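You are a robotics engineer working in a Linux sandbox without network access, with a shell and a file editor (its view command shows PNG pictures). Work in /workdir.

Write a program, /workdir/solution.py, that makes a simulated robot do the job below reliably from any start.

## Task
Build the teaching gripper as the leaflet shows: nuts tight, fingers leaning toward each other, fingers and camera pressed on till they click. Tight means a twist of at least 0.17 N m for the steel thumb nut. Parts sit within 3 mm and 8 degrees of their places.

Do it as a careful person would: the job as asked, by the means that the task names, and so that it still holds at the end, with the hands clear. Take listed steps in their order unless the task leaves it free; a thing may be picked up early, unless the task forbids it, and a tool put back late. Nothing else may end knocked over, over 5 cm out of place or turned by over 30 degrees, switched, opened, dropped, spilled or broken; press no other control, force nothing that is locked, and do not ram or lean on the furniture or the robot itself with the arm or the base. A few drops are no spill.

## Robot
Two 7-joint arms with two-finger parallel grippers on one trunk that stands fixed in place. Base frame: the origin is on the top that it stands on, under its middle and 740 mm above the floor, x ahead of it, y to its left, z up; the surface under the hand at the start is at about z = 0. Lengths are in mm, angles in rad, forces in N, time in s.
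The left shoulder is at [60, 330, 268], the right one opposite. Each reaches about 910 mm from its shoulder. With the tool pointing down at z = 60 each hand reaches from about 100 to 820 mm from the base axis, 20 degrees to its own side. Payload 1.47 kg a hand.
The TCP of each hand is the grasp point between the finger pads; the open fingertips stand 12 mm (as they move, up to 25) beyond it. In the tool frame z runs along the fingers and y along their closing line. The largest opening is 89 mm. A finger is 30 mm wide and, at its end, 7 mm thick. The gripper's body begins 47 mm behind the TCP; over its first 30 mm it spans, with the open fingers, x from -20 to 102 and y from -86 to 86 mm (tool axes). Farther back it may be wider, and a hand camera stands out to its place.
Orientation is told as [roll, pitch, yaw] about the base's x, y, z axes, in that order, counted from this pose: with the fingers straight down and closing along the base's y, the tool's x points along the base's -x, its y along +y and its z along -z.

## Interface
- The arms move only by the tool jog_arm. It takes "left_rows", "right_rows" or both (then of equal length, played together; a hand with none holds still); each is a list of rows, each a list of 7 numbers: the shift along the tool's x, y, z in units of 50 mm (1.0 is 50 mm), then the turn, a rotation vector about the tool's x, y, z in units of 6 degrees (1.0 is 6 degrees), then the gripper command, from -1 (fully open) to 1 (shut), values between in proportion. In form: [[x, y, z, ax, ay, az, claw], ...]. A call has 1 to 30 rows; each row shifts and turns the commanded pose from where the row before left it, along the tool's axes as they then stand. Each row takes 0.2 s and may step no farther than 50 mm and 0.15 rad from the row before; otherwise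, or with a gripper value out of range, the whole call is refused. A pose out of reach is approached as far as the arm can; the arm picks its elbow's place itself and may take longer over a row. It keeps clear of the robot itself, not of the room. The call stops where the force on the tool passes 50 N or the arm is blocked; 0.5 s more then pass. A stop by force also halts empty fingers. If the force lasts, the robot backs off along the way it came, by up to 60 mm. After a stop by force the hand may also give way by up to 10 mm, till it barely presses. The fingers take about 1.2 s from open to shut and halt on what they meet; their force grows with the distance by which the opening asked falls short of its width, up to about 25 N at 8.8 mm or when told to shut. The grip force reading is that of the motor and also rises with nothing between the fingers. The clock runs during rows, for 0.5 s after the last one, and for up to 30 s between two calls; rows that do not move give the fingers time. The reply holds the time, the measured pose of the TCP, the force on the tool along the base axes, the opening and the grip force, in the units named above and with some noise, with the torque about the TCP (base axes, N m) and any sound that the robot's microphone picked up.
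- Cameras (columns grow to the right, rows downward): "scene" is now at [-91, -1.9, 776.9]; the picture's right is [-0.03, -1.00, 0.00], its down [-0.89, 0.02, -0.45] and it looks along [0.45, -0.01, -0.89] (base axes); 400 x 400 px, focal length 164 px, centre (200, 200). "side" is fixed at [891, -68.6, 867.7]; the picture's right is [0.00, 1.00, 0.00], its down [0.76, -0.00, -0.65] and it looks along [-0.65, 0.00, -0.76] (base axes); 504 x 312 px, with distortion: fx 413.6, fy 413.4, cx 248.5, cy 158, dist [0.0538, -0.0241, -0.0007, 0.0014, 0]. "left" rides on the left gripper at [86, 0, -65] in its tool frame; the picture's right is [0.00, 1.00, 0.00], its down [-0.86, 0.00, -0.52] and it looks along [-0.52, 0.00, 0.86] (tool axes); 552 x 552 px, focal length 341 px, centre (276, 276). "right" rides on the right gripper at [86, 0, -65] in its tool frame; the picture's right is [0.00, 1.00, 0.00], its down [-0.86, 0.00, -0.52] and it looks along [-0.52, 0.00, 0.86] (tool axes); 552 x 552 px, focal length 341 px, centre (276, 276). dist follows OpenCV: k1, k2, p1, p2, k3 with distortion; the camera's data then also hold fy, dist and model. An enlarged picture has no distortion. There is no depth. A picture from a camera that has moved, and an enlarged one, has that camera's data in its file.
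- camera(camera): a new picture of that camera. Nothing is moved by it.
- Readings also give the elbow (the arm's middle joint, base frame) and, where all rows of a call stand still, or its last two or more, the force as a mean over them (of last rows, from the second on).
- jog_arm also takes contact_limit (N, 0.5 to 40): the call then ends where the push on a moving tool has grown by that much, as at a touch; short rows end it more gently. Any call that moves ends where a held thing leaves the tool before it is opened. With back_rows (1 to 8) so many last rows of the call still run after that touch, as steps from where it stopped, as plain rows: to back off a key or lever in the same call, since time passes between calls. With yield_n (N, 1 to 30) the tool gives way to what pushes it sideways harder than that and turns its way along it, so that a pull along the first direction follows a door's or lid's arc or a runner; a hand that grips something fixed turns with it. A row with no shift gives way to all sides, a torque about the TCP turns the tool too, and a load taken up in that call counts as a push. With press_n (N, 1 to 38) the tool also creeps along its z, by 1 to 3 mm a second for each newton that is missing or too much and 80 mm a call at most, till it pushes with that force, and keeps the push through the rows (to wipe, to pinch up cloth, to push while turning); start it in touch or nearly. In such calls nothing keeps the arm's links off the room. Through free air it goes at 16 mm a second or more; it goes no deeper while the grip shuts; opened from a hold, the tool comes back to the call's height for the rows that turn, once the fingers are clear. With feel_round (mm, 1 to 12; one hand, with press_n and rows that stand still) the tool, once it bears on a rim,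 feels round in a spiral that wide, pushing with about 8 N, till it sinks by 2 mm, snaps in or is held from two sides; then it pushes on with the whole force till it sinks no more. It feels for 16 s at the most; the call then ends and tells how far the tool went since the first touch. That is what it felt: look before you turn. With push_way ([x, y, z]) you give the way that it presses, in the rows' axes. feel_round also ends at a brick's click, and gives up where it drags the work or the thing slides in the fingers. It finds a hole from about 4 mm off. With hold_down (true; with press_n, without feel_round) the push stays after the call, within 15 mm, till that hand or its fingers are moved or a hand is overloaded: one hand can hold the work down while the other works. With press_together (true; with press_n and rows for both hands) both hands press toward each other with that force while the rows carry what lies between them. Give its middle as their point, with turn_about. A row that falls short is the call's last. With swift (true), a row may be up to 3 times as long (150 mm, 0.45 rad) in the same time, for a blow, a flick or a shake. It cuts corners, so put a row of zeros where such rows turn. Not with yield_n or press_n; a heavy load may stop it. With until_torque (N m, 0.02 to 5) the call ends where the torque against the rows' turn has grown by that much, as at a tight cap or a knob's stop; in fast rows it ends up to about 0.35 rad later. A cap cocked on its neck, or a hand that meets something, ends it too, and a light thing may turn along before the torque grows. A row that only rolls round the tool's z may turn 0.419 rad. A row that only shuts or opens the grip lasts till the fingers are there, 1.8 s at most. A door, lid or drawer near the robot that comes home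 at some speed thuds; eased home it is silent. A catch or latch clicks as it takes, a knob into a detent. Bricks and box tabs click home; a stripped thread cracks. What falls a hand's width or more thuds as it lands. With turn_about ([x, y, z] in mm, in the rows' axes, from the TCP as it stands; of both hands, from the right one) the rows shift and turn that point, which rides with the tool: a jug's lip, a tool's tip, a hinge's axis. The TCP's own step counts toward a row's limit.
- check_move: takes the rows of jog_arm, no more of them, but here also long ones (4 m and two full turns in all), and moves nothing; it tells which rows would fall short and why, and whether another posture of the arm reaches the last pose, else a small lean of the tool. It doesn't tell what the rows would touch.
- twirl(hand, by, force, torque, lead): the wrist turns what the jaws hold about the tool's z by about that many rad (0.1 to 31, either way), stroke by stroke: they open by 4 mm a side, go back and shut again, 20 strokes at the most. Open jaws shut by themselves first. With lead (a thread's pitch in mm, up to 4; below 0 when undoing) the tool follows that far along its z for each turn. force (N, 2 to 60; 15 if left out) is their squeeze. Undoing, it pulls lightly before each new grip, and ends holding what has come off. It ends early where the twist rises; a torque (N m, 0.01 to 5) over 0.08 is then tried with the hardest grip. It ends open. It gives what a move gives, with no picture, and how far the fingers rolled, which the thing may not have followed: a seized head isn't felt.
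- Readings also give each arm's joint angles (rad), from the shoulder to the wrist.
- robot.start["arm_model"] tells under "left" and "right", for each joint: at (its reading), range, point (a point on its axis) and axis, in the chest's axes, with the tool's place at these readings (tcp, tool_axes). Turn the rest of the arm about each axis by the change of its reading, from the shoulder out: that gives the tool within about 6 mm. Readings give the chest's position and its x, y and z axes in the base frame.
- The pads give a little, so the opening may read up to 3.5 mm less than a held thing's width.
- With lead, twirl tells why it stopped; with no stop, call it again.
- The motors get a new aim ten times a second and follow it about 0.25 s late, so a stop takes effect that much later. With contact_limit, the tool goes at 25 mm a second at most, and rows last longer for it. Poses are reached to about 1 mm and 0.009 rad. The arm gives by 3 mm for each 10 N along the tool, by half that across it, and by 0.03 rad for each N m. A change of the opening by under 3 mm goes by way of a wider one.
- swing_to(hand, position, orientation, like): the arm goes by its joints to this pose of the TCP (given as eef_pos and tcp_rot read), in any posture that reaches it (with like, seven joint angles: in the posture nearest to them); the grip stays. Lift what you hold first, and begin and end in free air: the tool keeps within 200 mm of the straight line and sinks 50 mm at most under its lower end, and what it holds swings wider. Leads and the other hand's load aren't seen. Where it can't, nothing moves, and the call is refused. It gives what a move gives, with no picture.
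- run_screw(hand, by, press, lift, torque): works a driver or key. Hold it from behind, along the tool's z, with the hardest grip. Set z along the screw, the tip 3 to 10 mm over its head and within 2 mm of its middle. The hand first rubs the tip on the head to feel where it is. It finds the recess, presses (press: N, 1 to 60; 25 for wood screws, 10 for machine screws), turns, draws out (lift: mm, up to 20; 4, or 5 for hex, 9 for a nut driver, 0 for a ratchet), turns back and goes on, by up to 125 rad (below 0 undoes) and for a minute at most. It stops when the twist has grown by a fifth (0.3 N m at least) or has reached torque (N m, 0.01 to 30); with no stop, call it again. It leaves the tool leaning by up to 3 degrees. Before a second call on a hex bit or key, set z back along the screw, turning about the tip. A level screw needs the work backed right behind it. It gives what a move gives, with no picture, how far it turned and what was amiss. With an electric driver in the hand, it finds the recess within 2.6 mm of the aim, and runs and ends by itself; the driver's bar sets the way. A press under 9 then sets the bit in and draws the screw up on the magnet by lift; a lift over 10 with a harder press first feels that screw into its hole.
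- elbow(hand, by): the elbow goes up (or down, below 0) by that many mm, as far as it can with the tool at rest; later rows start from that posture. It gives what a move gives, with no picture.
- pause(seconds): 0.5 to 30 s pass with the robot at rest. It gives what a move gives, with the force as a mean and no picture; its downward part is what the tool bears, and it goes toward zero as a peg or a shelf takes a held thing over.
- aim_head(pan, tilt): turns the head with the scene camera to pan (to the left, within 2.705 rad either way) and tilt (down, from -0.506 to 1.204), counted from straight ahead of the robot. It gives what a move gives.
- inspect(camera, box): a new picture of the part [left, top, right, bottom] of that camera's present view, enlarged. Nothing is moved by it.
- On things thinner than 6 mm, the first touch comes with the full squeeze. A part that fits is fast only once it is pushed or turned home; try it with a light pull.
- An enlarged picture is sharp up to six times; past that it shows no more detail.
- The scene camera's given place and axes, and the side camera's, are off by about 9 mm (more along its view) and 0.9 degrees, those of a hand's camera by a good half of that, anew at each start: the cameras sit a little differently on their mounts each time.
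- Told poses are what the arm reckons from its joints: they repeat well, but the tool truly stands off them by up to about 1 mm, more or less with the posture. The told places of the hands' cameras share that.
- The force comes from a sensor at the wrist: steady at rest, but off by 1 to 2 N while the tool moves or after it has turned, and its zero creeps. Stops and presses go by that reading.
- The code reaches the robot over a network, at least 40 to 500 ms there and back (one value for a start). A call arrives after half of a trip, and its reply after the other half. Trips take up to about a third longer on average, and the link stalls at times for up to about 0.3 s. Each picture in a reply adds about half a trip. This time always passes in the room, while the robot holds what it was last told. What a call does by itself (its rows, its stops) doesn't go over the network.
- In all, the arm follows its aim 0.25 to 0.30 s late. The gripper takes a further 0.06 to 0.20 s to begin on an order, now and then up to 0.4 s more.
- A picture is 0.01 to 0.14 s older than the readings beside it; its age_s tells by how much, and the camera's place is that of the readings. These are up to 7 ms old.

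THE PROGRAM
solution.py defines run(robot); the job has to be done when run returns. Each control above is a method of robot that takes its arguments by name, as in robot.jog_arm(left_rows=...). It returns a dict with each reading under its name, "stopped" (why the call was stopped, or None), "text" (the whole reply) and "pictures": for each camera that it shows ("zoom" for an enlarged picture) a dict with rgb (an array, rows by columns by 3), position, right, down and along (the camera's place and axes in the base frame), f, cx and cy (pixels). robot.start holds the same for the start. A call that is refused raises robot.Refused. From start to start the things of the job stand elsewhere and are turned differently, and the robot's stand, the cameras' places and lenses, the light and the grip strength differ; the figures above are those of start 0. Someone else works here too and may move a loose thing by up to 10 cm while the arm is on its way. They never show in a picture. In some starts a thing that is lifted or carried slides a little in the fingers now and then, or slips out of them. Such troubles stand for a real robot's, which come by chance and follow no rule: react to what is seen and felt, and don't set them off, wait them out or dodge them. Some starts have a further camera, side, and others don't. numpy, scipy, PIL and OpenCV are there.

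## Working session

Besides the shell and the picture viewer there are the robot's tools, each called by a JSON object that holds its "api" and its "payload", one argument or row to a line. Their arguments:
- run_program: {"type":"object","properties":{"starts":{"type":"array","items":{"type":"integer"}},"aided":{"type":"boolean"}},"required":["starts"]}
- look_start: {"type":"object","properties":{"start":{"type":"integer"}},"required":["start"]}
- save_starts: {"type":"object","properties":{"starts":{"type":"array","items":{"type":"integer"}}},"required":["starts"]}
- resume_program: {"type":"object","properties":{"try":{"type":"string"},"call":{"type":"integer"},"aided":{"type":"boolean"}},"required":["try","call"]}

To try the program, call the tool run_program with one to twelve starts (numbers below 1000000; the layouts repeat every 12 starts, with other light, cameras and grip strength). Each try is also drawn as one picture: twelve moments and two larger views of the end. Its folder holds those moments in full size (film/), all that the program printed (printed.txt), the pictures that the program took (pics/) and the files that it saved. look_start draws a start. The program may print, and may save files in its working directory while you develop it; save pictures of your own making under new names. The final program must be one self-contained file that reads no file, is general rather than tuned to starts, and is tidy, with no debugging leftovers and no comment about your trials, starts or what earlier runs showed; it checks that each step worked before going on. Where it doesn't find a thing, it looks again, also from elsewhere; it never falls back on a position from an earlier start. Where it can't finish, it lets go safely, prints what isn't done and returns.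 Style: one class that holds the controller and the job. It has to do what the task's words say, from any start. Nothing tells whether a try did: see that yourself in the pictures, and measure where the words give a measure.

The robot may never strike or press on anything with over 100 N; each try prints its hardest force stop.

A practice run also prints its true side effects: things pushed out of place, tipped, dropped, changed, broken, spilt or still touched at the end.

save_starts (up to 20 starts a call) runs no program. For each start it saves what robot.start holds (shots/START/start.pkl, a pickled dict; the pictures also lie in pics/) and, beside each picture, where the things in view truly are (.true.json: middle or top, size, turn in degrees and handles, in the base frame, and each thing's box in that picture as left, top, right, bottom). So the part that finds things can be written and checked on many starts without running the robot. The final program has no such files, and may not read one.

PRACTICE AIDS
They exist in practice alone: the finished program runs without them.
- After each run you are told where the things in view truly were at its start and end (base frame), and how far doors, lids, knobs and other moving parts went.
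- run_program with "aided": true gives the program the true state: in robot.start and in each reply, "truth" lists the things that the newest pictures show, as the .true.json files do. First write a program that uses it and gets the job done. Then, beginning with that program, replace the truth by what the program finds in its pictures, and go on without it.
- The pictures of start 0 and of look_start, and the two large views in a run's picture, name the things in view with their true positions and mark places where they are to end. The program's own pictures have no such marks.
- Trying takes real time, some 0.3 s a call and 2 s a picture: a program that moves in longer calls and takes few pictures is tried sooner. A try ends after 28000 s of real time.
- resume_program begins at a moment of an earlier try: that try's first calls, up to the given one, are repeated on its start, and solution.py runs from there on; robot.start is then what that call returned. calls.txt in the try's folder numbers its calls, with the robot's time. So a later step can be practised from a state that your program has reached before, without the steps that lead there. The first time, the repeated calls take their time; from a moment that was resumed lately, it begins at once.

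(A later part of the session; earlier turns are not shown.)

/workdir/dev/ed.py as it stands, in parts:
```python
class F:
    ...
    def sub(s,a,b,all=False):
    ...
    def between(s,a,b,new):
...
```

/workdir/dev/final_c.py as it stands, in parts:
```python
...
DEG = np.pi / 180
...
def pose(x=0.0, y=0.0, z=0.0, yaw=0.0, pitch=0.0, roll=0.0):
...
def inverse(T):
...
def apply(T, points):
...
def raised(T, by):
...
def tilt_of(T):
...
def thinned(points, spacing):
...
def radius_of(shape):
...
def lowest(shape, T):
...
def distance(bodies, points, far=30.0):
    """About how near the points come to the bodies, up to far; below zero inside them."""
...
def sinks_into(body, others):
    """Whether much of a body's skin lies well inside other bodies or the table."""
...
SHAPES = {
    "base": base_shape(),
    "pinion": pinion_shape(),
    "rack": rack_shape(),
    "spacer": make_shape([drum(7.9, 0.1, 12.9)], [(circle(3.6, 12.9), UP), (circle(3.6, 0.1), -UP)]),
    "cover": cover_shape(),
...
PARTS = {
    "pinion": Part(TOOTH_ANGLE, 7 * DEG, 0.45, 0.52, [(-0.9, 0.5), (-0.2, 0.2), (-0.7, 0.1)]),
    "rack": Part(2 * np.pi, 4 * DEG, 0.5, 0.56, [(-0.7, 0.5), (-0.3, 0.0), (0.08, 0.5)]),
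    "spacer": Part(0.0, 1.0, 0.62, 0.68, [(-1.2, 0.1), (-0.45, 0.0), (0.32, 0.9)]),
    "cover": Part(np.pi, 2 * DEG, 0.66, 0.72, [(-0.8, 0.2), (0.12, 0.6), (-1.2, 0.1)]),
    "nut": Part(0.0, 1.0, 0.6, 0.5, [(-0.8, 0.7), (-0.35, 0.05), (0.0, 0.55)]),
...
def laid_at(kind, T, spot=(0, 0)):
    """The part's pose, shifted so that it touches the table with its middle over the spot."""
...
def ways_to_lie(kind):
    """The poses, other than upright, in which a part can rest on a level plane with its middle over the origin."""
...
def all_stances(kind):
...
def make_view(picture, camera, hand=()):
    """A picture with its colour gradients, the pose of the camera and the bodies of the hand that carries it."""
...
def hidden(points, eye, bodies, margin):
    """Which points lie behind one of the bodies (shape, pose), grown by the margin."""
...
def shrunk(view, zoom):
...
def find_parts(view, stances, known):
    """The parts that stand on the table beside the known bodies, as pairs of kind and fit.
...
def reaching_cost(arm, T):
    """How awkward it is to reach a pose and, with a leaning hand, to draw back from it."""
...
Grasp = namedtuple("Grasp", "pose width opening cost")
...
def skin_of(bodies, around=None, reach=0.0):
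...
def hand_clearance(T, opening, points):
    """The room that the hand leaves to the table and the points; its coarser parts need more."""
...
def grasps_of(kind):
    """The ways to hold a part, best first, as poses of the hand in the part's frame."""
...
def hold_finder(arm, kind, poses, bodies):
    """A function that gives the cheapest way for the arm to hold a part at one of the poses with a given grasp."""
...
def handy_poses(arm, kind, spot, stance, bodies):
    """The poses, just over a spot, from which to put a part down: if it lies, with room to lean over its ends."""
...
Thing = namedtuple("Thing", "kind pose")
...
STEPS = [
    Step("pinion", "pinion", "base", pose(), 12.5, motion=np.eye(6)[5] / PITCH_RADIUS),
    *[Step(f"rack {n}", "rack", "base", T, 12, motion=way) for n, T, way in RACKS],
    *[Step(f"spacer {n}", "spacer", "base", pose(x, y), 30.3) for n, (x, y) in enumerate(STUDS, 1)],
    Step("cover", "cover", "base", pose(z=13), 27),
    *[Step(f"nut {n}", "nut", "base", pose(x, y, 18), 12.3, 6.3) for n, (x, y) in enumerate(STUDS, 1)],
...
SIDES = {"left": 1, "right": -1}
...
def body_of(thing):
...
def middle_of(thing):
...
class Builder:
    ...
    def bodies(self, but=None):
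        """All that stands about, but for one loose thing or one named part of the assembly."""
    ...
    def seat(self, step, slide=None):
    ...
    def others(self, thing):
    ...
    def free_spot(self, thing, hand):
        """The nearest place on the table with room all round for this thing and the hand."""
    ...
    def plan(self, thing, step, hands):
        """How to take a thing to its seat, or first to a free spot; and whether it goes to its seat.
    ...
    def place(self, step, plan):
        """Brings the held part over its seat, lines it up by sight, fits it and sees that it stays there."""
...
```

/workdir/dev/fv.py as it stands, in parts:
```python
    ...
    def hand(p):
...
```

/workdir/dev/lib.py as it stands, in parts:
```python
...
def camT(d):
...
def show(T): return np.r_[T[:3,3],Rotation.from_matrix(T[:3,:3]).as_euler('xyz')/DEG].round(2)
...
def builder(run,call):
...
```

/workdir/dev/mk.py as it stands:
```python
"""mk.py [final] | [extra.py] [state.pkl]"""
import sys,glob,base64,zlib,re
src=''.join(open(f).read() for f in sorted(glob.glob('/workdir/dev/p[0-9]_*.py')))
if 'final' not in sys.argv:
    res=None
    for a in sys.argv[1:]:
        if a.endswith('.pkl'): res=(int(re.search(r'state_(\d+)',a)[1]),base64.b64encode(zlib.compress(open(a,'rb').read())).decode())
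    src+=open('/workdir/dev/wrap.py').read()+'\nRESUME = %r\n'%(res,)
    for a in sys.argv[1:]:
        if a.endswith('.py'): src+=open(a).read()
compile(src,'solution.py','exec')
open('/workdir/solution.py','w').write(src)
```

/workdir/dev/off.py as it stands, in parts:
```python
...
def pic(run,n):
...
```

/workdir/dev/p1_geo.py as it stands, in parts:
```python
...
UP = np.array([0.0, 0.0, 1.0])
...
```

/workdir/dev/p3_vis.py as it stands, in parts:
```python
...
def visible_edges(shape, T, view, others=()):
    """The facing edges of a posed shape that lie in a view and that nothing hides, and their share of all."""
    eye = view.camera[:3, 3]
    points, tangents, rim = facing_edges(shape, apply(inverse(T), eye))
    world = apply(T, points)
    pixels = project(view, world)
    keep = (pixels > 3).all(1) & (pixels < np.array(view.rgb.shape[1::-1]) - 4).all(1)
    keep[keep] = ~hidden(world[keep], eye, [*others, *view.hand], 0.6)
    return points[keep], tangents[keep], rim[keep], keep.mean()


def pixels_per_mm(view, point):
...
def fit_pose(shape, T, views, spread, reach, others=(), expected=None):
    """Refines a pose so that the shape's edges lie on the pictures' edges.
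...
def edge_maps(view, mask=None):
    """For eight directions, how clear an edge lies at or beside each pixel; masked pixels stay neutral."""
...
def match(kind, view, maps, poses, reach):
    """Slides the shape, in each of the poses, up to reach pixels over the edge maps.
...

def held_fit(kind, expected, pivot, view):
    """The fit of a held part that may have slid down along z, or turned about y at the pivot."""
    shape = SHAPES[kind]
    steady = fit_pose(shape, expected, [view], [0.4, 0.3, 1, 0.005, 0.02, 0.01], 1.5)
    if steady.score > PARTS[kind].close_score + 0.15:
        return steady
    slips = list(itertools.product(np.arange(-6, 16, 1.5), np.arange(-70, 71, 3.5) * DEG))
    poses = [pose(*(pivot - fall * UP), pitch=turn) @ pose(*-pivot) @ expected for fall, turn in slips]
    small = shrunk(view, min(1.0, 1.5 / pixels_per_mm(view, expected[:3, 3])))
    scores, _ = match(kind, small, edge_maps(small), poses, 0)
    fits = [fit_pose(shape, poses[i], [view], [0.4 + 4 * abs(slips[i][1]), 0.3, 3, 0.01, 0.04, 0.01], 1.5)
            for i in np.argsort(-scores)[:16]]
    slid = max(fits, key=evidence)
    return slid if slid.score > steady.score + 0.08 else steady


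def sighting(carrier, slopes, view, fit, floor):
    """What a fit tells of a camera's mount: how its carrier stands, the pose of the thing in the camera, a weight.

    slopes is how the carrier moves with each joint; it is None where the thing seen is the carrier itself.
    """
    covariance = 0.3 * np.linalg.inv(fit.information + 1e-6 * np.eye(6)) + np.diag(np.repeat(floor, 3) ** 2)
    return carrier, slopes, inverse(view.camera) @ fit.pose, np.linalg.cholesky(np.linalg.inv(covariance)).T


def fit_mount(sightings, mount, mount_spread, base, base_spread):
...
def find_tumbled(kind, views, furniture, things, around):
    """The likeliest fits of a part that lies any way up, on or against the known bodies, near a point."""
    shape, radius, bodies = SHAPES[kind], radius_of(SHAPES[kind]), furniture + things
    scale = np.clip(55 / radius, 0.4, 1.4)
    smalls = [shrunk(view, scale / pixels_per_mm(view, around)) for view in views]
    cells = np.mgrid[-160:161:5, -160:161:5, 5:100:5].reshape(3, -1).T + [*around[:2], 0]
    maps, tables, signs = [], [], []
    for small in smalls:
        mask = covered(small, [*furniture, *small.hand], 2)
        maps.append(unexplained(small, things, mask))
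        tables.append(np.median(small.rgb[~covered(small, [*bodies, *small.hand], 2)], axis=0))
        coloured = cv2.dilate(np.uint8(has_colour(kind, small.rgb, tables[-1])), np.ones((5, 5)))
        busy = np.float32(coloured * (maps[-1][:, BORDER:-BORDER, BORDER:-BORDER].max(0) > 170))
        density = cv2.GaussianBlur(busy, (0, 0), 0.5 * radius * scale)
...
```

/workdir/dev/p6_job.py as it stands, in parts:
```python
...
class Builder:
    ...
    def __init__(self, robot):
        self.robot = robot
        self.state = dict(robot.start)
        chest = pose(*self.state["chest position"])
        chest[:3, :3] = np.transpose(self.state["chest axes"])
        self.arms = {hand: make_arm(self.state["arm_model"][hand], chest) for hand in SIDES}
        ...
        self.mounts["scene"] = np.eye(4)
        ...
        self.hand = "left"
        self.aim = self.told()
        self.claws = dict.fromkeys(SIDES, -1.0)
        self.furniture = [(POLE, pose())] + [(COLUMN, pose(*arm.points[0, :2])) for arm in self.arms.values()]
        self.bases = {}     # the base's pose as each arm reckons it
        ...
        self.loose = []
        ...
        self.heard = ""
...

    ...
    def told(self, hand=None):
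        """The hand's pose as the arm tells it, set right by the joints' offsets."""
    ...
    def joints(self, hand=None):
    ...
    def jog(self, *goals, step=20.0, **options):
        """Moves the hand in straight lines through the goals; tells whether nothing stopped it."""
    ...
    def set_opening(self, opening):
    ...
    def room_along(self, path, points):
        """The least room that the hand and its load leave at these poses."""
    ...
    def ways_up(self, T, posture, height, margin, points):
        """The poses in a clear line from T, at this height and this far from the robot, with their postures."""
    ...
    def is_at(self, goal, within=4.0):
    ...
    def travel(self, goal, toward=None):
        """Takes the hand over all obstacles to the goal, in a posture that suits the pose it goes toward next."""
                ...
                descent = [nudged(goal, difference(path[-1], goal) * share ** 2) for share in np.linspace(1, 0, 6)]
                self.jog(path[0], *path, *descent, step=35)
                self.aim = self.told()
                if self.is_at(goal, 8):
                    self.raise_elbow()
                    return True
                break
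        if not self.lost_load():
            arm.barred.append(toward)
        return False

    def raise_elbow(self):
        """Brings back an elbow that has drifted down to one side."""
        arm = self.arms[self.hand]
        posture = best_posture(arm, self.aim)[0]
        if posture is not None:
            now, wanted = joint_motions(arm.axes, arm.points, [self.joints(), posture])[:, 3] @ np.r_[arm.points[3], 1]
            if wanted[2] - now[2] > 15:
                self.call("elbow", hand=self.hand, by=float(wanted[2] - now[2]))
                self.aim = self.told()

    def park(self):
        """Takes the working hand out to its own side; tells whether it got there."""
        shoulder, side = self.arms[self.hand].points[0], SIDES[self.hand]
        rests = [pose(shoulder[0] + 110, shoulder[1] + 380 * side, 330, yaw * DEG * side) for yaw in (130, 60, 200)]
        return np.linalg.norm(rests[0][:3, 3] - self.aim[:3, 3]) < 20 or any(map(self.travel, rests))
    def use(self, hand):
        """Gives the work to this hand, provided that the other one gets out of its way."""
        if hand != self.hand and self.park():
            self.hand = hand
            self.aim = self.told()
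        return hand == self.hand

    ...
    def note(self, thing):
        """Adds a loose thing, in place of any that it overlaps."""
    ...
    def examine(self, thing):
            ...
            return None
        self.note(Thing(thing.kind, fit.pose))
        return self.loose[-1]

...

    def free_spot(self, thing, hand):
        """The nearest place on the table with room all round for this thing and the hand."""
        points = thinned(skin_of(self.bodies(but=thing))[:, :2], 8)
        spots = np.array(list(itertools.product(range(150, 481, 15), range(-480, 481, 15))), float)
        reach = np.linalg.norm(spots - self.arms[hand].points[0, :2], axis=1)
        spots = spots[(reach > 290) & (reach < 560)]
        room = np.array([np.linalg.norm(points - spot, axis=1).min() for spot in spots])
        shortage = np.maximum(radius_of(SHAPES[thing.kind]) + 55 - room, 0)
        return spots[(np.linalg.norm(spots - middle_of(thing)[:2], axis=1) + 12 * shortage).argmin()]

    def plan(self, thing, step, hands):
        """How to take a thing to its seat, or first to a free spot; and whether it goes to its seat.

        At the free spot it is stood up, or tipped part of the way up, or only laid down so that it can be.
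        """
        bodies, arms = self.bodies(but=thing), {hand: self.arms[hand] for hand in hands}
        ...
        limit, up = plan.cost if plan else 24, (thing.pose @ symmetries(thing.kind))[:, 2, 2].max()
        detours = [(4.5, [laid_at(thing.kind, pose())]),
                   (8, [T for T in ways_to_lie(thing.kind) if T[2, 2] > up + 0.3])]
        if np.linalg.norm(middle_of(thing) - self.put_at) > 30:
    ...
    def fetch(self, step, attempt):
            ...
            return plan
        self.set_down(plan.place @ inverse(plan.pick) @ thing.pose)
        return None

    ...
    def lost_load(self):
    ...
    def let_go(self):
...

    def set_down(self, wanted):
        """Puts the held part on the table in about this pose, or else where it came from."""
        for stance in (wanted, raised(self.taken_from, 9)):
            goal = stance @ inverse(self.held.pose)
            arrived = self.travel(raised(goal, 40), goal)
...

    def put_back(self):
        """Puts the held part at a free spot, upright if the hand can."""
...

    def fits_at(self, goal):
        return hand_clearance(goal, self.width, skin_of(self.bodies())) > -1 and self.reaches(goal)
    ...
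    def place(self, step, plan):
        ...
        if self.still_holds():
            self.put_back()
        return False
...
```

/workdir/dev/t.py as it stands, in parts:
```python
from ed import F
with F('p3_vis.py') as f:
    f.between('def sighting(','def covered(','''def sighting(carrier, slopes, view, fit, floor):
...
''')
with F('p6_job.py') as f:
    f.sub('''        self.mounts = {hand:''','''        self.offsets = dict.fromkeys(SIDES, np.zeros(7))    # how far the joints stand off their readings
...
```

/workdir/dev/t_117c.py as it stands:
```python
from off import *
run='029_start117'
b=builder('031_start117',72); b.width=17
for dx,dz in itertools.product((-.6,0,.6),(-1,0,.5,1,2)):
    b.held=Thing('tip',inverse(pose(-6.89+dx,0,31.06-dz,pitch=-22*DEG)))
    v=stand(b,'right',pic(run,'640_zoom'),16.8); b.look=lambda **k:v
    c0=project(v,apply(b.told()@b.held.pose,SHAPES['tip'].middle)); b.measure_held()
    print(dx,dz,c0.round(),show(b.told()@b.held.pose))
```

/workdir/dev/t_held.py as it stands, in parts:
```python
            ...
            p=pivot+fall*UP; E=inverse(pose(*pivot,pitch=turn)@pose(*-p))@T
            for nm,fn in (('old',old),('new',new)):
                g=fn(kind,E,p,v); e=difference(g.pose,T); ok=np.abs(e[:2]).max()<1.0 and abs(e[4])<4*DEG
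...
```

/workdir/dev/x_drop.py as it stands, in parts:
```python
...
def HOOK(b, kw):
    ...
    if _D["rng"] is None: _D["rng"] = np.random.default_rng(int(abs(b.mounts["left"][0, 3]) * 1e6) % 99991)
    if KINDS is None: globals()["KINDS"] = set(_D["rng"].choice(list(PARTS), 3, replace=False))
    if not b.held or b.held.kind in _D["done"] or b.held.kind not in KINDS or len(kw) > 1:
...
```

```bash
cd /workdir/dev; cat > t_115.py <<'E'
from off import *
import time
def state(run,n):
    for f in sorted(glob.glob(f'/workdir/runs/{run}/state_*.pkl')):
        b=builder(run,int(f[-8:-4]))
        if len(b.built)==n:
            for a in b.arms.values(): a.barred.clear()
            return b
def case115():
    b=state('021_start79',6); b.loose=[t for t in b.loose if t.kind!='spacer']
    vs=[make_view(j,camT(j)) for j in (pic('029_start115',n) for n in ('464_zoom',))]
    r=find_parts(shrunk(vs[0],.25),{'spacer':all_stances('spacer')},[]); T=laid_at('spacer',r[0][1].pose,(315,-179))
    th=Thing('spacer',T); b.loose.append(th); b.put_at=middle_of(th); return b,th
if __name__=='__main__':
    b,th=case115(); print(th.pose[:3,2],[(t.kind,*middle_of(t)[:2].round().tolist()) for t in b.loose])
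    for dz in (0,-1):
      for hands in (SIDES,['right']):
        t2=Thing('spacer',raised(th.pose,dz)); b.loose[-1]=t2
        t=time.time(); plan,d=b.plan(t2,STEPS[6],hands); print(dz,list(hands),plan and (round(plan.cost,1),plan.hand,show(plan.pick),show(plan.place),plan.grasp.width,d),round(time.time()-t),flush=True)
E
python t_115.py
```

```text
[-0.663  0.749 -0.   ] [('nut', 141.0, -192.0), ('nut', 270.0, -282.0), ('nut', 193.0, -280.0), ('finger', 450.0, 198.0), ('finger', 466.0, 62.0), ('cover', 411.0, -253.0), ('tip', 224.0, -55.0), ('tip', 262.0, 11.0), ('camera', 383.0, 107.0), ('spacer', 315.0, -179.0)]
0 ['left', 'right'] None 52
0 ['right'] None 25
-1 ['left', 'right'] None 41
-1 ['right'] None 23
```

```bash
cd /workdir/dev; cat > t_115b.py <<'E'
from t_115 import *
b,th=case115(); arm=b.arms['right']; bodies=b.bodies(but=th); pts=skin_of(bodies)
spot=b.free_spot(th,'right'); print(spot)
for a in range(0,360,45):
    lean=pose(*spot,40,a*DEG,55*DEG); print(a,'%.1f %.1f'%(reaching_cost(arm,lean),hand_clearance(lean,35,pts)),end=' | ')
print()
f=hold_finder(arm,'spacer',[th.pose],bodies); g=hold_finder(arm,'spacer',handy_poses(arm,'spacer',spot,laid_at('spacer',pose()),bodies),bodies); h=hold_finder(arm,'spacer',[b.seat(STEPS[6])],bodies)
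R={}
for gr in grasps_of('spacer'):
    if gr.width!=16: continue
    p=round(np.arctan2(gr.pose[0,2],gr.pose[2,2])/DEG)
    if abs(p)>90: continue
    c=[x(gr,24)[0] for x in (f,g,h)]
    R.setdefault(p,[]).append(c+[c[0]+c[1],c[0]+c[2]])
for p in sorted(R): print(p,np.min(R[p],0).round(1),np.isfinite(R[p]).sum(0),len(R[p]))
E
python t_115b.py
```

```text
[ 315. -180.]
0 0.7 -8.9 | 45 1.0 -9.9 | 90 0.8 -11.2 | 135 1.4 -5.7 | 180 2.8 15.8 | 225 inf -52.9 | 270 1.3 17.2 | 315 0.7 13.3 | 
-90 [0.6 inf inf inf inf] [28  0  0  0  0] 56
-75 [1.1 inf inf inf inf] [14  0  0  0  0] 56
-60 [1.6 inf 7.  inf inf] [10  0  5  0  0] 66
-45 [2.2 3.6 5.4 inf inf] [ 6  4 10  0  0] 66
-30 [inf 0.8 1.6 inf inf] [ 0 54 18  0  0] 68
-22 [inf 0.6 1.3 inf inf] [ 0 62 36  0  0] 70
-15 [inf 0.4 1.1 inf inf] [ 0 68 44  0  0] 70
0 [inf 0.  0.7 inf inf] [ 0 70 56  0  0] 70
15 [inf 0.7 1.1 inf inf] [ 0 68 44  0  0] 70
22 [inf 0.9 1.4 inf inf] [ 0 62 36  0  0] 70
30 [inf 1.2 1.4 inf inf] [ 0 54 18  0  0] 68
45 [inf 1.8 2.4 inf inf] [ 0 42 12  0  0] 66
60 [1.6 2.3 5.1 inf inf] [10 36  7  0  0] 66
75 [0.9 inf inf inf inf] [14  0  0  0  0] 56
90 [0.6 inf inf inf inf] [28  0  0  0  0] 56
```

```bash
cd /workdir/dev; mkdir -p old8; cp p[1-6]_*.py old8/; python - <<'E'
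from ed import F
with F('p3_vis.py') as f:
    f.between('def held_fit(','def sighting(','''def held_fit(kind, expected, pivot, view):
    """The fit of a held part that may have slid down along z, or turned about y at the pivot.

    Few edges show between the jaws, so of the slips that explain them the plainest is taken.
    """
    def slipped(fall, turn):
        return pose(*(pivot - fall * UP), pitch=turn) @ pose(*-pivot) @ expected

    def best_of(slips):
        return max((fit_pose(shape, slipped(fall, turn), [view], [0.4 + 4 * abs(turn), 0.3, 3, 0.01, 0.04, 0.01], 1.5)
                    for fall, turn in slips), key=evidence)

    shape, good, falls = SHAPES[kind], PARTS[kind].close_score + 0.15, np.arange(-6, 16, 1.5)
    fit = fit_pose(shape, expected, [view], [0.4, 0.3, 1, 0.005, 0.02, 0.01], 1.5)
    small = shrunk(view, min(1.0, 1.5 / pixels_per_mm(view, expected[:3, 3])))
    for turns in ([0.0], np.arange(-70, 71, 3.5) * DEG):
        if fit.score < good:
            slips = np.array(list(itertools.product(falls, turns)))
            scores, _ = match(kind, small, edge_maps(small), [slipped(*slip) for slip in slips], 0)
            slid = best_of(slips[np.argsort(-scores)[:16]])
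            fit = slid if slid.score > fit.score + 0.08 else fit
    return fit


''')
    f.sub('np.mgrid[-160:161:5, -160:161:5, 5:100:5]','np.mgrid[-160:161:5, -160:161:5, 5:max(100, around[2] + 20):5]')
    f.sub('return points[keep], tangents[keep], rim[keep], keep.mean()','return points[keep], tangents[keep], rim[keep], keep.sum() / max(len(keep), 1)')
E
grep -n -A3 "^def sighting\|^def held_fit" p3_vis.py | head -20; cat ed.py; cat t_chain.py; grep -n -A5 "def thinned" p1_geo.py
```

```text
226:def held_fit(kind, expected, pivot, view):
227-    """The fit of a held part that may have slid down along z, or turned about y at the pivot.
228-
229-    Few edges show between the jaws, so of the slips that explain them the plainest is taken.
--
250:def sighting(carrier, slopes, view, fit, floor):
251-    """What a fit tells of a camera's mount: how its carrier stands, the pose of the thing in the camera, a weight.
252-
253-    slopes is how the carrier moves with each joint; it is None where the thing seen is the carrier itself.
class F:
    def __init__(s,f): s.f=f; s.s=open('/workdir/dev/'+f).read()
    def __enter__(s): return s
    def __exit__(s,t,*a):
        if t is None: open('/workdir/dev/'+s.f,'w').write(s.s)
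    def sub(s,a,b,all=False):
        assert a in s.s,a
        assert all or s.s.count(a)==1,('ambiguous',a)
        s.s=s.s.replace(a,b)
    def between(s,a,b,new):
        i=s.s.index(a); j=s.s.index(b,i+1) if b else len(s.s); s.s=s.s[:i]+new+s.s[j:]
from lib import *
import time,warnings; warnings.filterwarnings("ignore","Gimbal")
b=builder('016_start39',45); all0=list(b.loose)
rng=np.random.default_rng(int(sys.argv[1]))
for name in sys.argv[2:]:
    i=[s.name for s in STEPS].index(name); step=STEPS[i]; b.built={s.name:s for s in STEPS[:i]}
    base=[t for t in all0 if t.kind not in {s.kind for s in STEPS[:i+1]}]
    home=([t for t in all0 if t.kind==step.kind] or [Thing('',pose(250,200))])[0]
    for W in ways_to_lie(step.kind):
        b.loose=base
        while True:
            th=Thing(step.kind,pose(*(home.pose[:2,3]+rng.uniform(-50,50,2)),0,rng.uniform(0,6.3))@W)
            if distance([body_of(th)],skin_of(b.bodies()))>12 and not sinks_into(body_of(th),b.bodies()): break
        b.put_at=np.zeros(3); print(name,show(th.pose).round())
        for k in range(5):
            b.loose=base+[th]; t=time.time(); plan,direct=b.plan(th,step,SIDES)
            if not plan: print('   NOPLAN'); break
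            th=Thing(th.kind,plan.place@inverse(plan.pick)@th.pose)
            print('   ',direct,plan.hand,'%.1f g%.1f w%d'%(plan.cost,plan.grasp.cost,plan.grasp.width),show(plan.pick)[2:].round(),show(plan.place)[2:].round(),'up %.1f'%th.pose[2,2],'%.0fs'%(time.time()-t),flush=True)
            b.put_at=middle_of(th)
            if direct: break
97:def thinned(points, spacing):
98-    return points[np.unique(np.round(points / spacing), axis=0, return_index=True)[1]]
99-
100-
101-def face_points(solid, sides, spacing):
102-    """Points spread over the faces of a convex solid."""
```

```bash
cd /workdir/dev; python - <<'E'
from ed import F
with F('p6_job.py') as f:
    f.sub('''        self.aim = self.told()
        self.claws =''','''        self.aim = self.told()
        self.trail = []     # the poses that lead back along the hand's latest journey
        self.claws =''')
    f.sub('''                self.jog(path[0], *path, *descent, step=35)
                self.aim = self.told()
''','''                self.jog(path[0], *path, *descent, step=35)
                self.aim, self.trail = self.told(), []
''')
    f.sub('''                if self.is_at(goal, 8):
                    self.raise_elbow()
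                    return True
                break
        if not self.lost_load():
            arm.barred.append(toward)
        return False
''','''                if self.is_at(goal, 8):
                    self.trail = [*path, *descent[1:]][::-1]
                    self.raise_elbow()
                    return True
                break
        if self.back_out():
            return self.travel(goal, toward)
        if not self.lost_load():
            arm.barred.append(toward)
        return False

    def back_out(self):
        """Takes a hand that has no clear way up back along its trail until it has one; tells whether it did."""
        def hemmed_in(T):
            return not any(self.ways_up(T, self.joints(), 260, 45, points))

        points, trail, self.trail = skin_of(self.bodies()), self.trail, []
        if not trail or not hemmed_in(self.aim):
            return False
        trail = trail[:len(list(itertools.takewhile(hemmed_in, trail))) + 1]
        return self.room_along(trail, points) > -3 and self.jog(*trail, step=15)
''')
    f.sub('''            self.hand = hand
            self.aim = self.told()
''','''            self.hand = hand
            self.aim, self.trail = self.told(), []
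''')
    f.between('    def free_spot(','    def plan(','''    def free_spot(self, thing, hand):
        """The nearest place on the table with room all round for this thing and the hand, and more by tall things."""
        points = thinned(np.minimum(skin_of(self.bodies(but=thing)), [np.inf, np.inf, 140]), 10)
        spots = np.array(list(itertools.product(range(150, 481, 15), range(-480, 481, 15))), float)
        reach = np.linalg.norm(spots - self.arms[hand].points[0, :2], axis=1)
        spots = spots[(reach > 290) & (reach < 560)]
        room = np.array([(np.linalg.norm(points[:, :2] - spot, axis=1) - 0.8 * points[:, 2]).min() for spot in spots])
        shortage = np.maximum(radius_of(SHAPES[thing.kind]) + 50 - room, 0)
        return spots[(np.linalg.norm(spots - middle_of(thing)[:2], axis=1) + 12 * shortage).argmin()]

''')
    f.sub('''        At the free spot it is stood up, or tipped part of the way up, or only laid down so that it can be.
''','''        At the free spot it is stood up, from a little higher if the jaws need that room,
        or tipped part of the way up, or only laid down so that it can be.
''')
    f.sub('''        detours = [(4.5, [laid_at(thing.kind, pose())]),
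''','''        upright = laid_at(thing.kind, pose())
        detours = [(4.5, [upright]), (7, [raised(upright, 4)]),
''')
    f.sub('''        self.set_down(plan.place @ inverse(plan.pick) @ thing.pose)
''','''        self.set_down([plan.place @ inverse(plan.pick) @ thing.pose])
''')
    f.sub('''    def set_down(self, wanted):
        """Puts the held part on the table in about this pose, or else where it came from."""
        for stance in (wanted, raised(self.taken_from, 9)):
''','''    def set_down(self, wanted=()):
        """Puts the held part on the table: in about the wanted pose, at a free spot, or else where it came from."""
        for stance in itertools.chain(wanted, self.spare_poses(), [raised(self.taken_from, 9)]):
''')
    f.between('    def put_back(','    def fits_at(','''    def spare_poses(self):
        """Poses over a free spot that the held part can be brought to: upright, and as it hangs in the upright hand."""
        (kind, in_hand), bodies = self.held, self.bodies()
        spot = self.free_spot(Thing(kind, self.aim @ in_hand), self.hand)
        grasp = Grasp(inverse(in_hand), self.width, self.width + 8, 0)
        for stance in (pose(), in_hand, in_hand):
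            poses = [pose(*spot, 9, a * DEG) @ laid_at(kind, stance) for a in range(0, 360, 45)]
            hold = hold_finder(self.arms[self.hand], kind, poses, bodies)(grasp, 15)[1]
            if hold is not None:
                yield hold @ in_hand

''')
    f.sub('self.put_back()','self.set_down()')
E
sed -i "s/(('old',old),('new',new))/(('old',new),('new',old))/" t_held.py
(python t_held.py 30 tip spacer nut camera > /tmp/h1.txt & python t_held.py 22 rack cover finger > /tmp/h2.txt; wait); cat /tmp/h1.txt /tmp/h2.txt; python t_117c.py | awk '{print $(NF-1)}' | tr '\n' ' '; python t_115.py
```

```text
tip {('fall', 'old'): '27/28', ('fall', 'new'): '28/28', ('turn', 'old'): '17/28', ('turn', 'new'): '12/28'}
spacer {('fall', 'old'): '29/30', ('fall', 'new'): '30/30', ('turn', 'old'): '27/30', ('turn', 'new'): '25/30'}
nut {('fall', 'old'): '29/30', ('fall', 'new'): '30/30', ('turn', 'old'): '27/30', ('turn', 'new'): '24/30'}
camera {('fall', 'old'): '19/19', ('fall', 'new'): '19/19', ('turn', 'old'): '19/19', ('turn', 'new'): '19/19'}
rack {('fall', 'old'): '20/22', ('fall', 'new'): '22/22', ('turn', 'old'): '22/22', ('turn', 'new'): '22/22'}
cover {('fall', 'old'): '21/21', ('fall', 'new'): '21/21', ('turn', 'old'): '20/21', ('turn', 'new'): '20/21'}
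finger {('fall', 'old'): '21/21', ('fall', 'new'): '21/21', ('turn', 'old'): '21/21', ('turn', 'new'): '21/21'}
-0.66 -0.66 -0.7 -0.7 -0.7 -0.56 -0.56 -0.58 -0.58 -0.58 -0.47 -0.46 -0.46 -0.49 -0.49 [-0.663  0.749 -0.   ] [('nut', 141.0, -192.0), ('nut', 270.0, -282.0), ('nut', 193.0, -280.0), ('finger', 450.0, 198.0), ('finger', 466.0, 62.0), ('cover', 411.0, -253.0), ('tip', 224.0, -55.0), ('tip', 262.0, 11.0), ('camera', 383.0, 107.0), ('spacer', 315.0, -179.0)]
0 ['left', 'right'] (np.float64(8.0), 'right', array([ 310.34, -171.45,   30.96,   -4.33,  -29.95,  -46.32]), array([ 367.34, -429.02,   28.13,    0.  ,   60.  ,   15.  ]), 16, False) 75
0 ['right'] (np.float64(8.0), 'right', array([ 310.34, -171.45,   30.96,   -4.33,  -29.95,  -46.32]), array([ 367.34, -429.02,   28.13,    0.  ,   60.  ,   15.  ]), 16, False) 32
-1 ['left', 'right'] None 64
-1 ['right'] None 27
```

```bash
cd /workdir/dev; python - <<'E'
from ed import F
with F('p6_job.py') as f:
    f.sub('''        self.note(Thing(thing.kind, fit.pose))
        return self.loose[-1]''','''        self.note(Thing(thing.kind, raised(fit.pose, max(-lowest(shape, fit.pose), 0))))
        return self.loose[-1]''')
E
cat > x_back.py <<'E'
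def MAIN(b):
    b.use("right"); b.park(); b.use("left"); b.set_opening(24)
    G = pose(130.5, -39.8, 76, 24.3 * DEG, -29.88 * DEG, 4.37 * DEG)
    b.travel(pose(200, -60, 120, 30 * DEG))
    print("there", b.travel(G, raised(G, -40)))
    b.jog(raised(b.aim, -35), step=4, contact_limit=3); b.width = 24; b.let_go()
    print("park", b.park())
E
python mk.py x_back.py; python lint.py
```

```text
unused in _save {'v'}
unused def __getattr__
unused _LOGTraceback (most recent call last):
  File "/workdir/dev/lint.py", line 11, in <module>
    if isinstance(n,ast.Assign) and c[n.targets[0].id]<2: print('unused',n.targets[0].id)
                                      ^^^^^^^^^^^^^^^
AttributeError: 'Attribute' object has no attribute 'id'
```

{"api": "run_program", "payload": {
  "starts": [114],
  "aided": true
}}

```text
start 114: the program ran to its end; ended at 63 s after 21 calls; force stops 0; side effects: none; picture: runs/032_start114/film.png
truly, at the start (base frame, mm): brass pinion middle [166.0, 142.0, 6.0], turned -101.0 degrees; toothed rack middle [168.0, 297.0, 20.0], turned -75.0 degrees; toothed rack middle [289.0, 293.0, 20.0], turned -77.0 degrees; spacer middle [126.0, -85.0, 7.0], turned -61.0 degrees; spacer middle [224.0, -178.0, 7.0], turned -115.0 degrees; spacer middle [286.0, -114.0, 7.0], turned -77.0 degrees; spacer middle [264.0, -187.0, 7.0], turned -86.0 degrees; slotted cover middle [406.0, -328.0, 19.0], turned -83.0 degrees; rubber tip middle [228.0, -58.0, 12.0], turned -82.0 degrees; rubber tip middle [217.0, 82.0, 12.0], turned -106.0 degrees; steel thumb nut middle [124.0, -159.0, 8.0], turned -96.0 degrees; steel thumb nut middle [140.0, -211.0, 8.0], turned -118.0 degrees; steel thumb nut middle [326.0, -166.0, 8.0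], turned -118.0 degrees; steel thumb nut middle [284.0, -316.0, 8.0], turned -71.0 degrees; gripper finger middle [444.0, 175.0, 34.0], turned -115.0 degrees; gripper finger middle [501.0, 266.0, 34.0], turned -59.0 degrees
truly, at the end (base frame, mm): brass pinion middle [166.0, 142.0, 6.0], turned -101.0 degrees; toothed rack middle [168.0, 297.0, 20.0], turned -75.0 degrees; toothed rack middle [289.0, 293.0, 20.0], turned -77.0 degrees; spacer middle [126.0, -85.0, 7.0], turned -61.0 degrees; spacer middle [224.0, -178.0, 7.0], turned -115.0 degrees; spacer middle [286.0, -114.0, 7.0], turned -77.0 degrees; spacer middle [264.0, -187.0, 7.0], turned -86.0 degrees; slotted cover middle [406.0, -328.0, 19.0], turned -83.0 degrees; rubber tip middle [228.0, -58.0, 12.0], turned -82.0 degrees; rubber tip middle [217.0, 82.0, 12.0], turned -106.0 degrees; steel thumb nut middle [124.0, -159.0, 8.0], turned -96.0 degrees; steel thumb nut middle [140.0, -211.0, 8.0], turned -118.0 degrees; steel thumb nut middle [326.0, -166.0, 8.0], turned -118.0 degrees; steel thumb nut middle [284.0, -316.0, 8.0], turned -71.0 degrees; gripper finger middle [444.0, 175.0, 34.0], turned -115.0 degrees; gripper finger middle [501.0, 266.0, 34.0], turned -59.0 degrees
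there True
park True
undone: None
built 0 t 62.9 calls 21 cpu 3
```

```bash
cd /workdir/dev; tail -24 ../runs/032_start114/log.txt | cut -c1-170
```

```text
>park
  >travel [169.9 -710.1 330.0 0.0 0.0 -130.0]
    #6 jog_arm right_rows=30 t16 [169.6, -710.3, 329.9] [   0.     0.3 -129.8] F[0.29, 0.28, -0.4] M[0.04, 0.16, -0.02] op 88.8 gf 0.1 
    #7 jog_arm right_rows=5 t18 [169.8, -710.1, 329.8] [   0.     0.2 -129.7] F[0.71, 0.31, -0.28] M[0.03, 0.16, -0.02] op 88.8 gf 0.0 
    #8 elbow by=33.14550937945296 t19 [169.8, -710.0, 329.6] [   0.     0.1 -130.1] F[0.6, 0.4, -0.5] M[0.01, 0.18, -0.01] op 88.8 gf 0.1 
>park
#9 jog_arm left_rows=3 t22 [169.1, 709.6, 329.8] [  0.1   0.1 129.9] F[-0.3, 1.49, 0.66] M[-0.22, 0.01, 0.01] op 23.7 gf 0.0 
>travel [200.0 -60.0 120.0 0.0 0.0 30.0]
  #11 jog_arm left_rows=30 t28 [475.6, 249.0, 217.2] [-0.6 -2.8 70.7] F[0.1, 0.7, 0.5] M[-0.12, 0.04, 0.01] op 23.7 gf 0.0 
  #12 jog_arm left_rows=27 t34 [202.6, -59.6, 118.5] [ 0.  -0.2 30. ] F[-0.1, 0.5, 0.2] M[-0.08, -0.01, 0.0] op 23.7 gf 0.0 
>travel [130.5 -39.8 76.0 4.4 -29.9 24.3] [130.5 -39.8 36.0 4.4 -29.9 24.3]
  #14 jog_arm left_rows=25 t40 [129.7, -39.4, 76.4] [  4.6 -29.7  24.2] F[0.3, 0.6, 0.0] M[-0.1, 0.04, -0.02] op 23.7 gf 0.1 
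#15 jog_arm left_rows=10 contact_limit=3 t43 [130.0, -39.5, 40.7] [  4.6 -29.7  24.2] F[0.0, 0.1, 0.0] M[-0.01, 0.01, -0.01] op 23.7 gf 0.1 
>let_go
  #16 jog_arm left_rows=3 t44 [130.1, -39.5, 40.7] [  4.6 -29.7  24.2] F[-0.03, 0.07, 0.03] M[-0.01, -0.01, -0.01] op 31.6 gf 0.1 
  #17 jog_arm left_rows=6 t46 [99.1, -60.0, 106.0] [  4.6 -29.7  24.2] F[-0.1, 0.2, 0.1] M[-0.03, -0.01, -0.02] op 31.6 gf 0.1 
>park
  >travel [169.9 709.9 330.0 0.0 0.0 130.0]
    >back_out
      #18 jog_arm left_rows=11 t50 [168.8, -39.8, 107.5] [  4.  -30.   24.6] F[-0.2, 0.1, 0.1] M[-0.02, -0.02, -0.03] op 31.6 gf 0.1 
    <back_out True 
    >travel [169.9 709.9 330.0 0.0 0.0 130.0] [169.9 709.9 330.0 0.0 0.0 130.0]
      #20 jog_arm left_rows=30 t56 [455.3, 416.8, 235.5] [ 10.8 -17.6  86.1] F[-0.7, 0.3, 0.0] M[-0.03, -0.07, -0.03] op 31.6 gf 0.1 
      #21 jog_arm left_rows=29 t63 [171.6, 709.2, 332.0] [  0.   -0.3 129.8] F[-0.56, 0.9, 0.66] M[-0.09, -0.05, 0.0] op 31.6 gf 0.0 
```

```bash
cd /workdir/dev; sed -i 's/set(_D\["rng"\].choice(list(PARTS), 3, replace=False))/{"spacer", "nut"} | set(_D["rng"].choice(["pinion", "rack", "cover", "finger", "tip", "camera"], 3, replace=False))/' x_drop.py; grep -c '"spacer", "nut"' x_drop.py; python mk.py x_drop.py; cat > t_chain2.py <<'E'
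from t_115 import *
import warnings; warnings.filterwarnings("ignore","Gimbal")
rng=np.random.default_rng(int(sys.argv[1]))
runs=[d.split('/')[-1] for d in sorted(glob.glob('/workdir/runs/021*')) if '82' not in d]
for it in range(int(sys.argv[2])):
    run=runs[rng.integers(len(runs))]; n=int(rng.integers(17)); b=state(run,n); step=STEPS[n]
    things=sorted((t for t in b.loose if t.kind==step.kind),key=b.urgency,reverse=True); ways=ways_to_lie(step.kind)
    if not things or not ways: continue
    b.loose=base=b.others(things[0]); bodies=b.bodies(); pts=skin_of(bodies)
    while True:
        s=rng.random()**2; m=(1-s)*middle_of(things[0])[:2]+s*b.seat(step)[:2,3]+rng.normal(size=2)*30
        th=Thing(step.kind,laid_at(step.kind,pose(yaw=rng.uniform(0,6.28))@ways[rng.integers(len(ways))],m))
        if distance([body_of(th)],pts)>1 and not sinks_into(body_of(th),bodies) and not hidden(middle_of(th)[None],middle_of(th)+500*UP,bodies,0)[0]: break
    out=f'{it} {run} {step.name} {middle_of(th).round()} up {th.pose[2,2]:.1f}:'; t=time.time()
    for k in range(6):
        b.loose=base+[th]; plan,direct=b.plan(th,step,SIDES)
        if not plan: out+=' NOPLAN'; pickle.dump((run,n,th.pose,b.put_at),open(f'/tmp/np_{sys.argv[1]}_{it}.pkl','wb')); break
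        T=plan.place@inverse(plan.pick)@th.pose; th=Thing(th.kind,laid_at(th.kind,T,apply(T,SHAPES[th.kind].middle)[:2]))
        out+=' [%s %.1f lean %.0f/%.0f %s]'%(plan.hand[0],plan.cost,tilt_of(plan.pick)/DEG,tilt_of(plan.place)/DEG,'SEAT' if direct else '%d,%d up%.1f'%(*middle_of(th)[:2],th.pose[2,2]))
        b.put_at=middle_of(th)
        if direct: break
    print(out,'%.0fs'%(time.time()-t),flush=True)
E
nohup nice -n 19 python t_chain2.py 1 60 > /tmp/c1.txt 2>&1 &
nohup nice -n 19 python t_chain2.py 2 60 > /tmp/c2.txt 2>&1 &
```

```text
1
```

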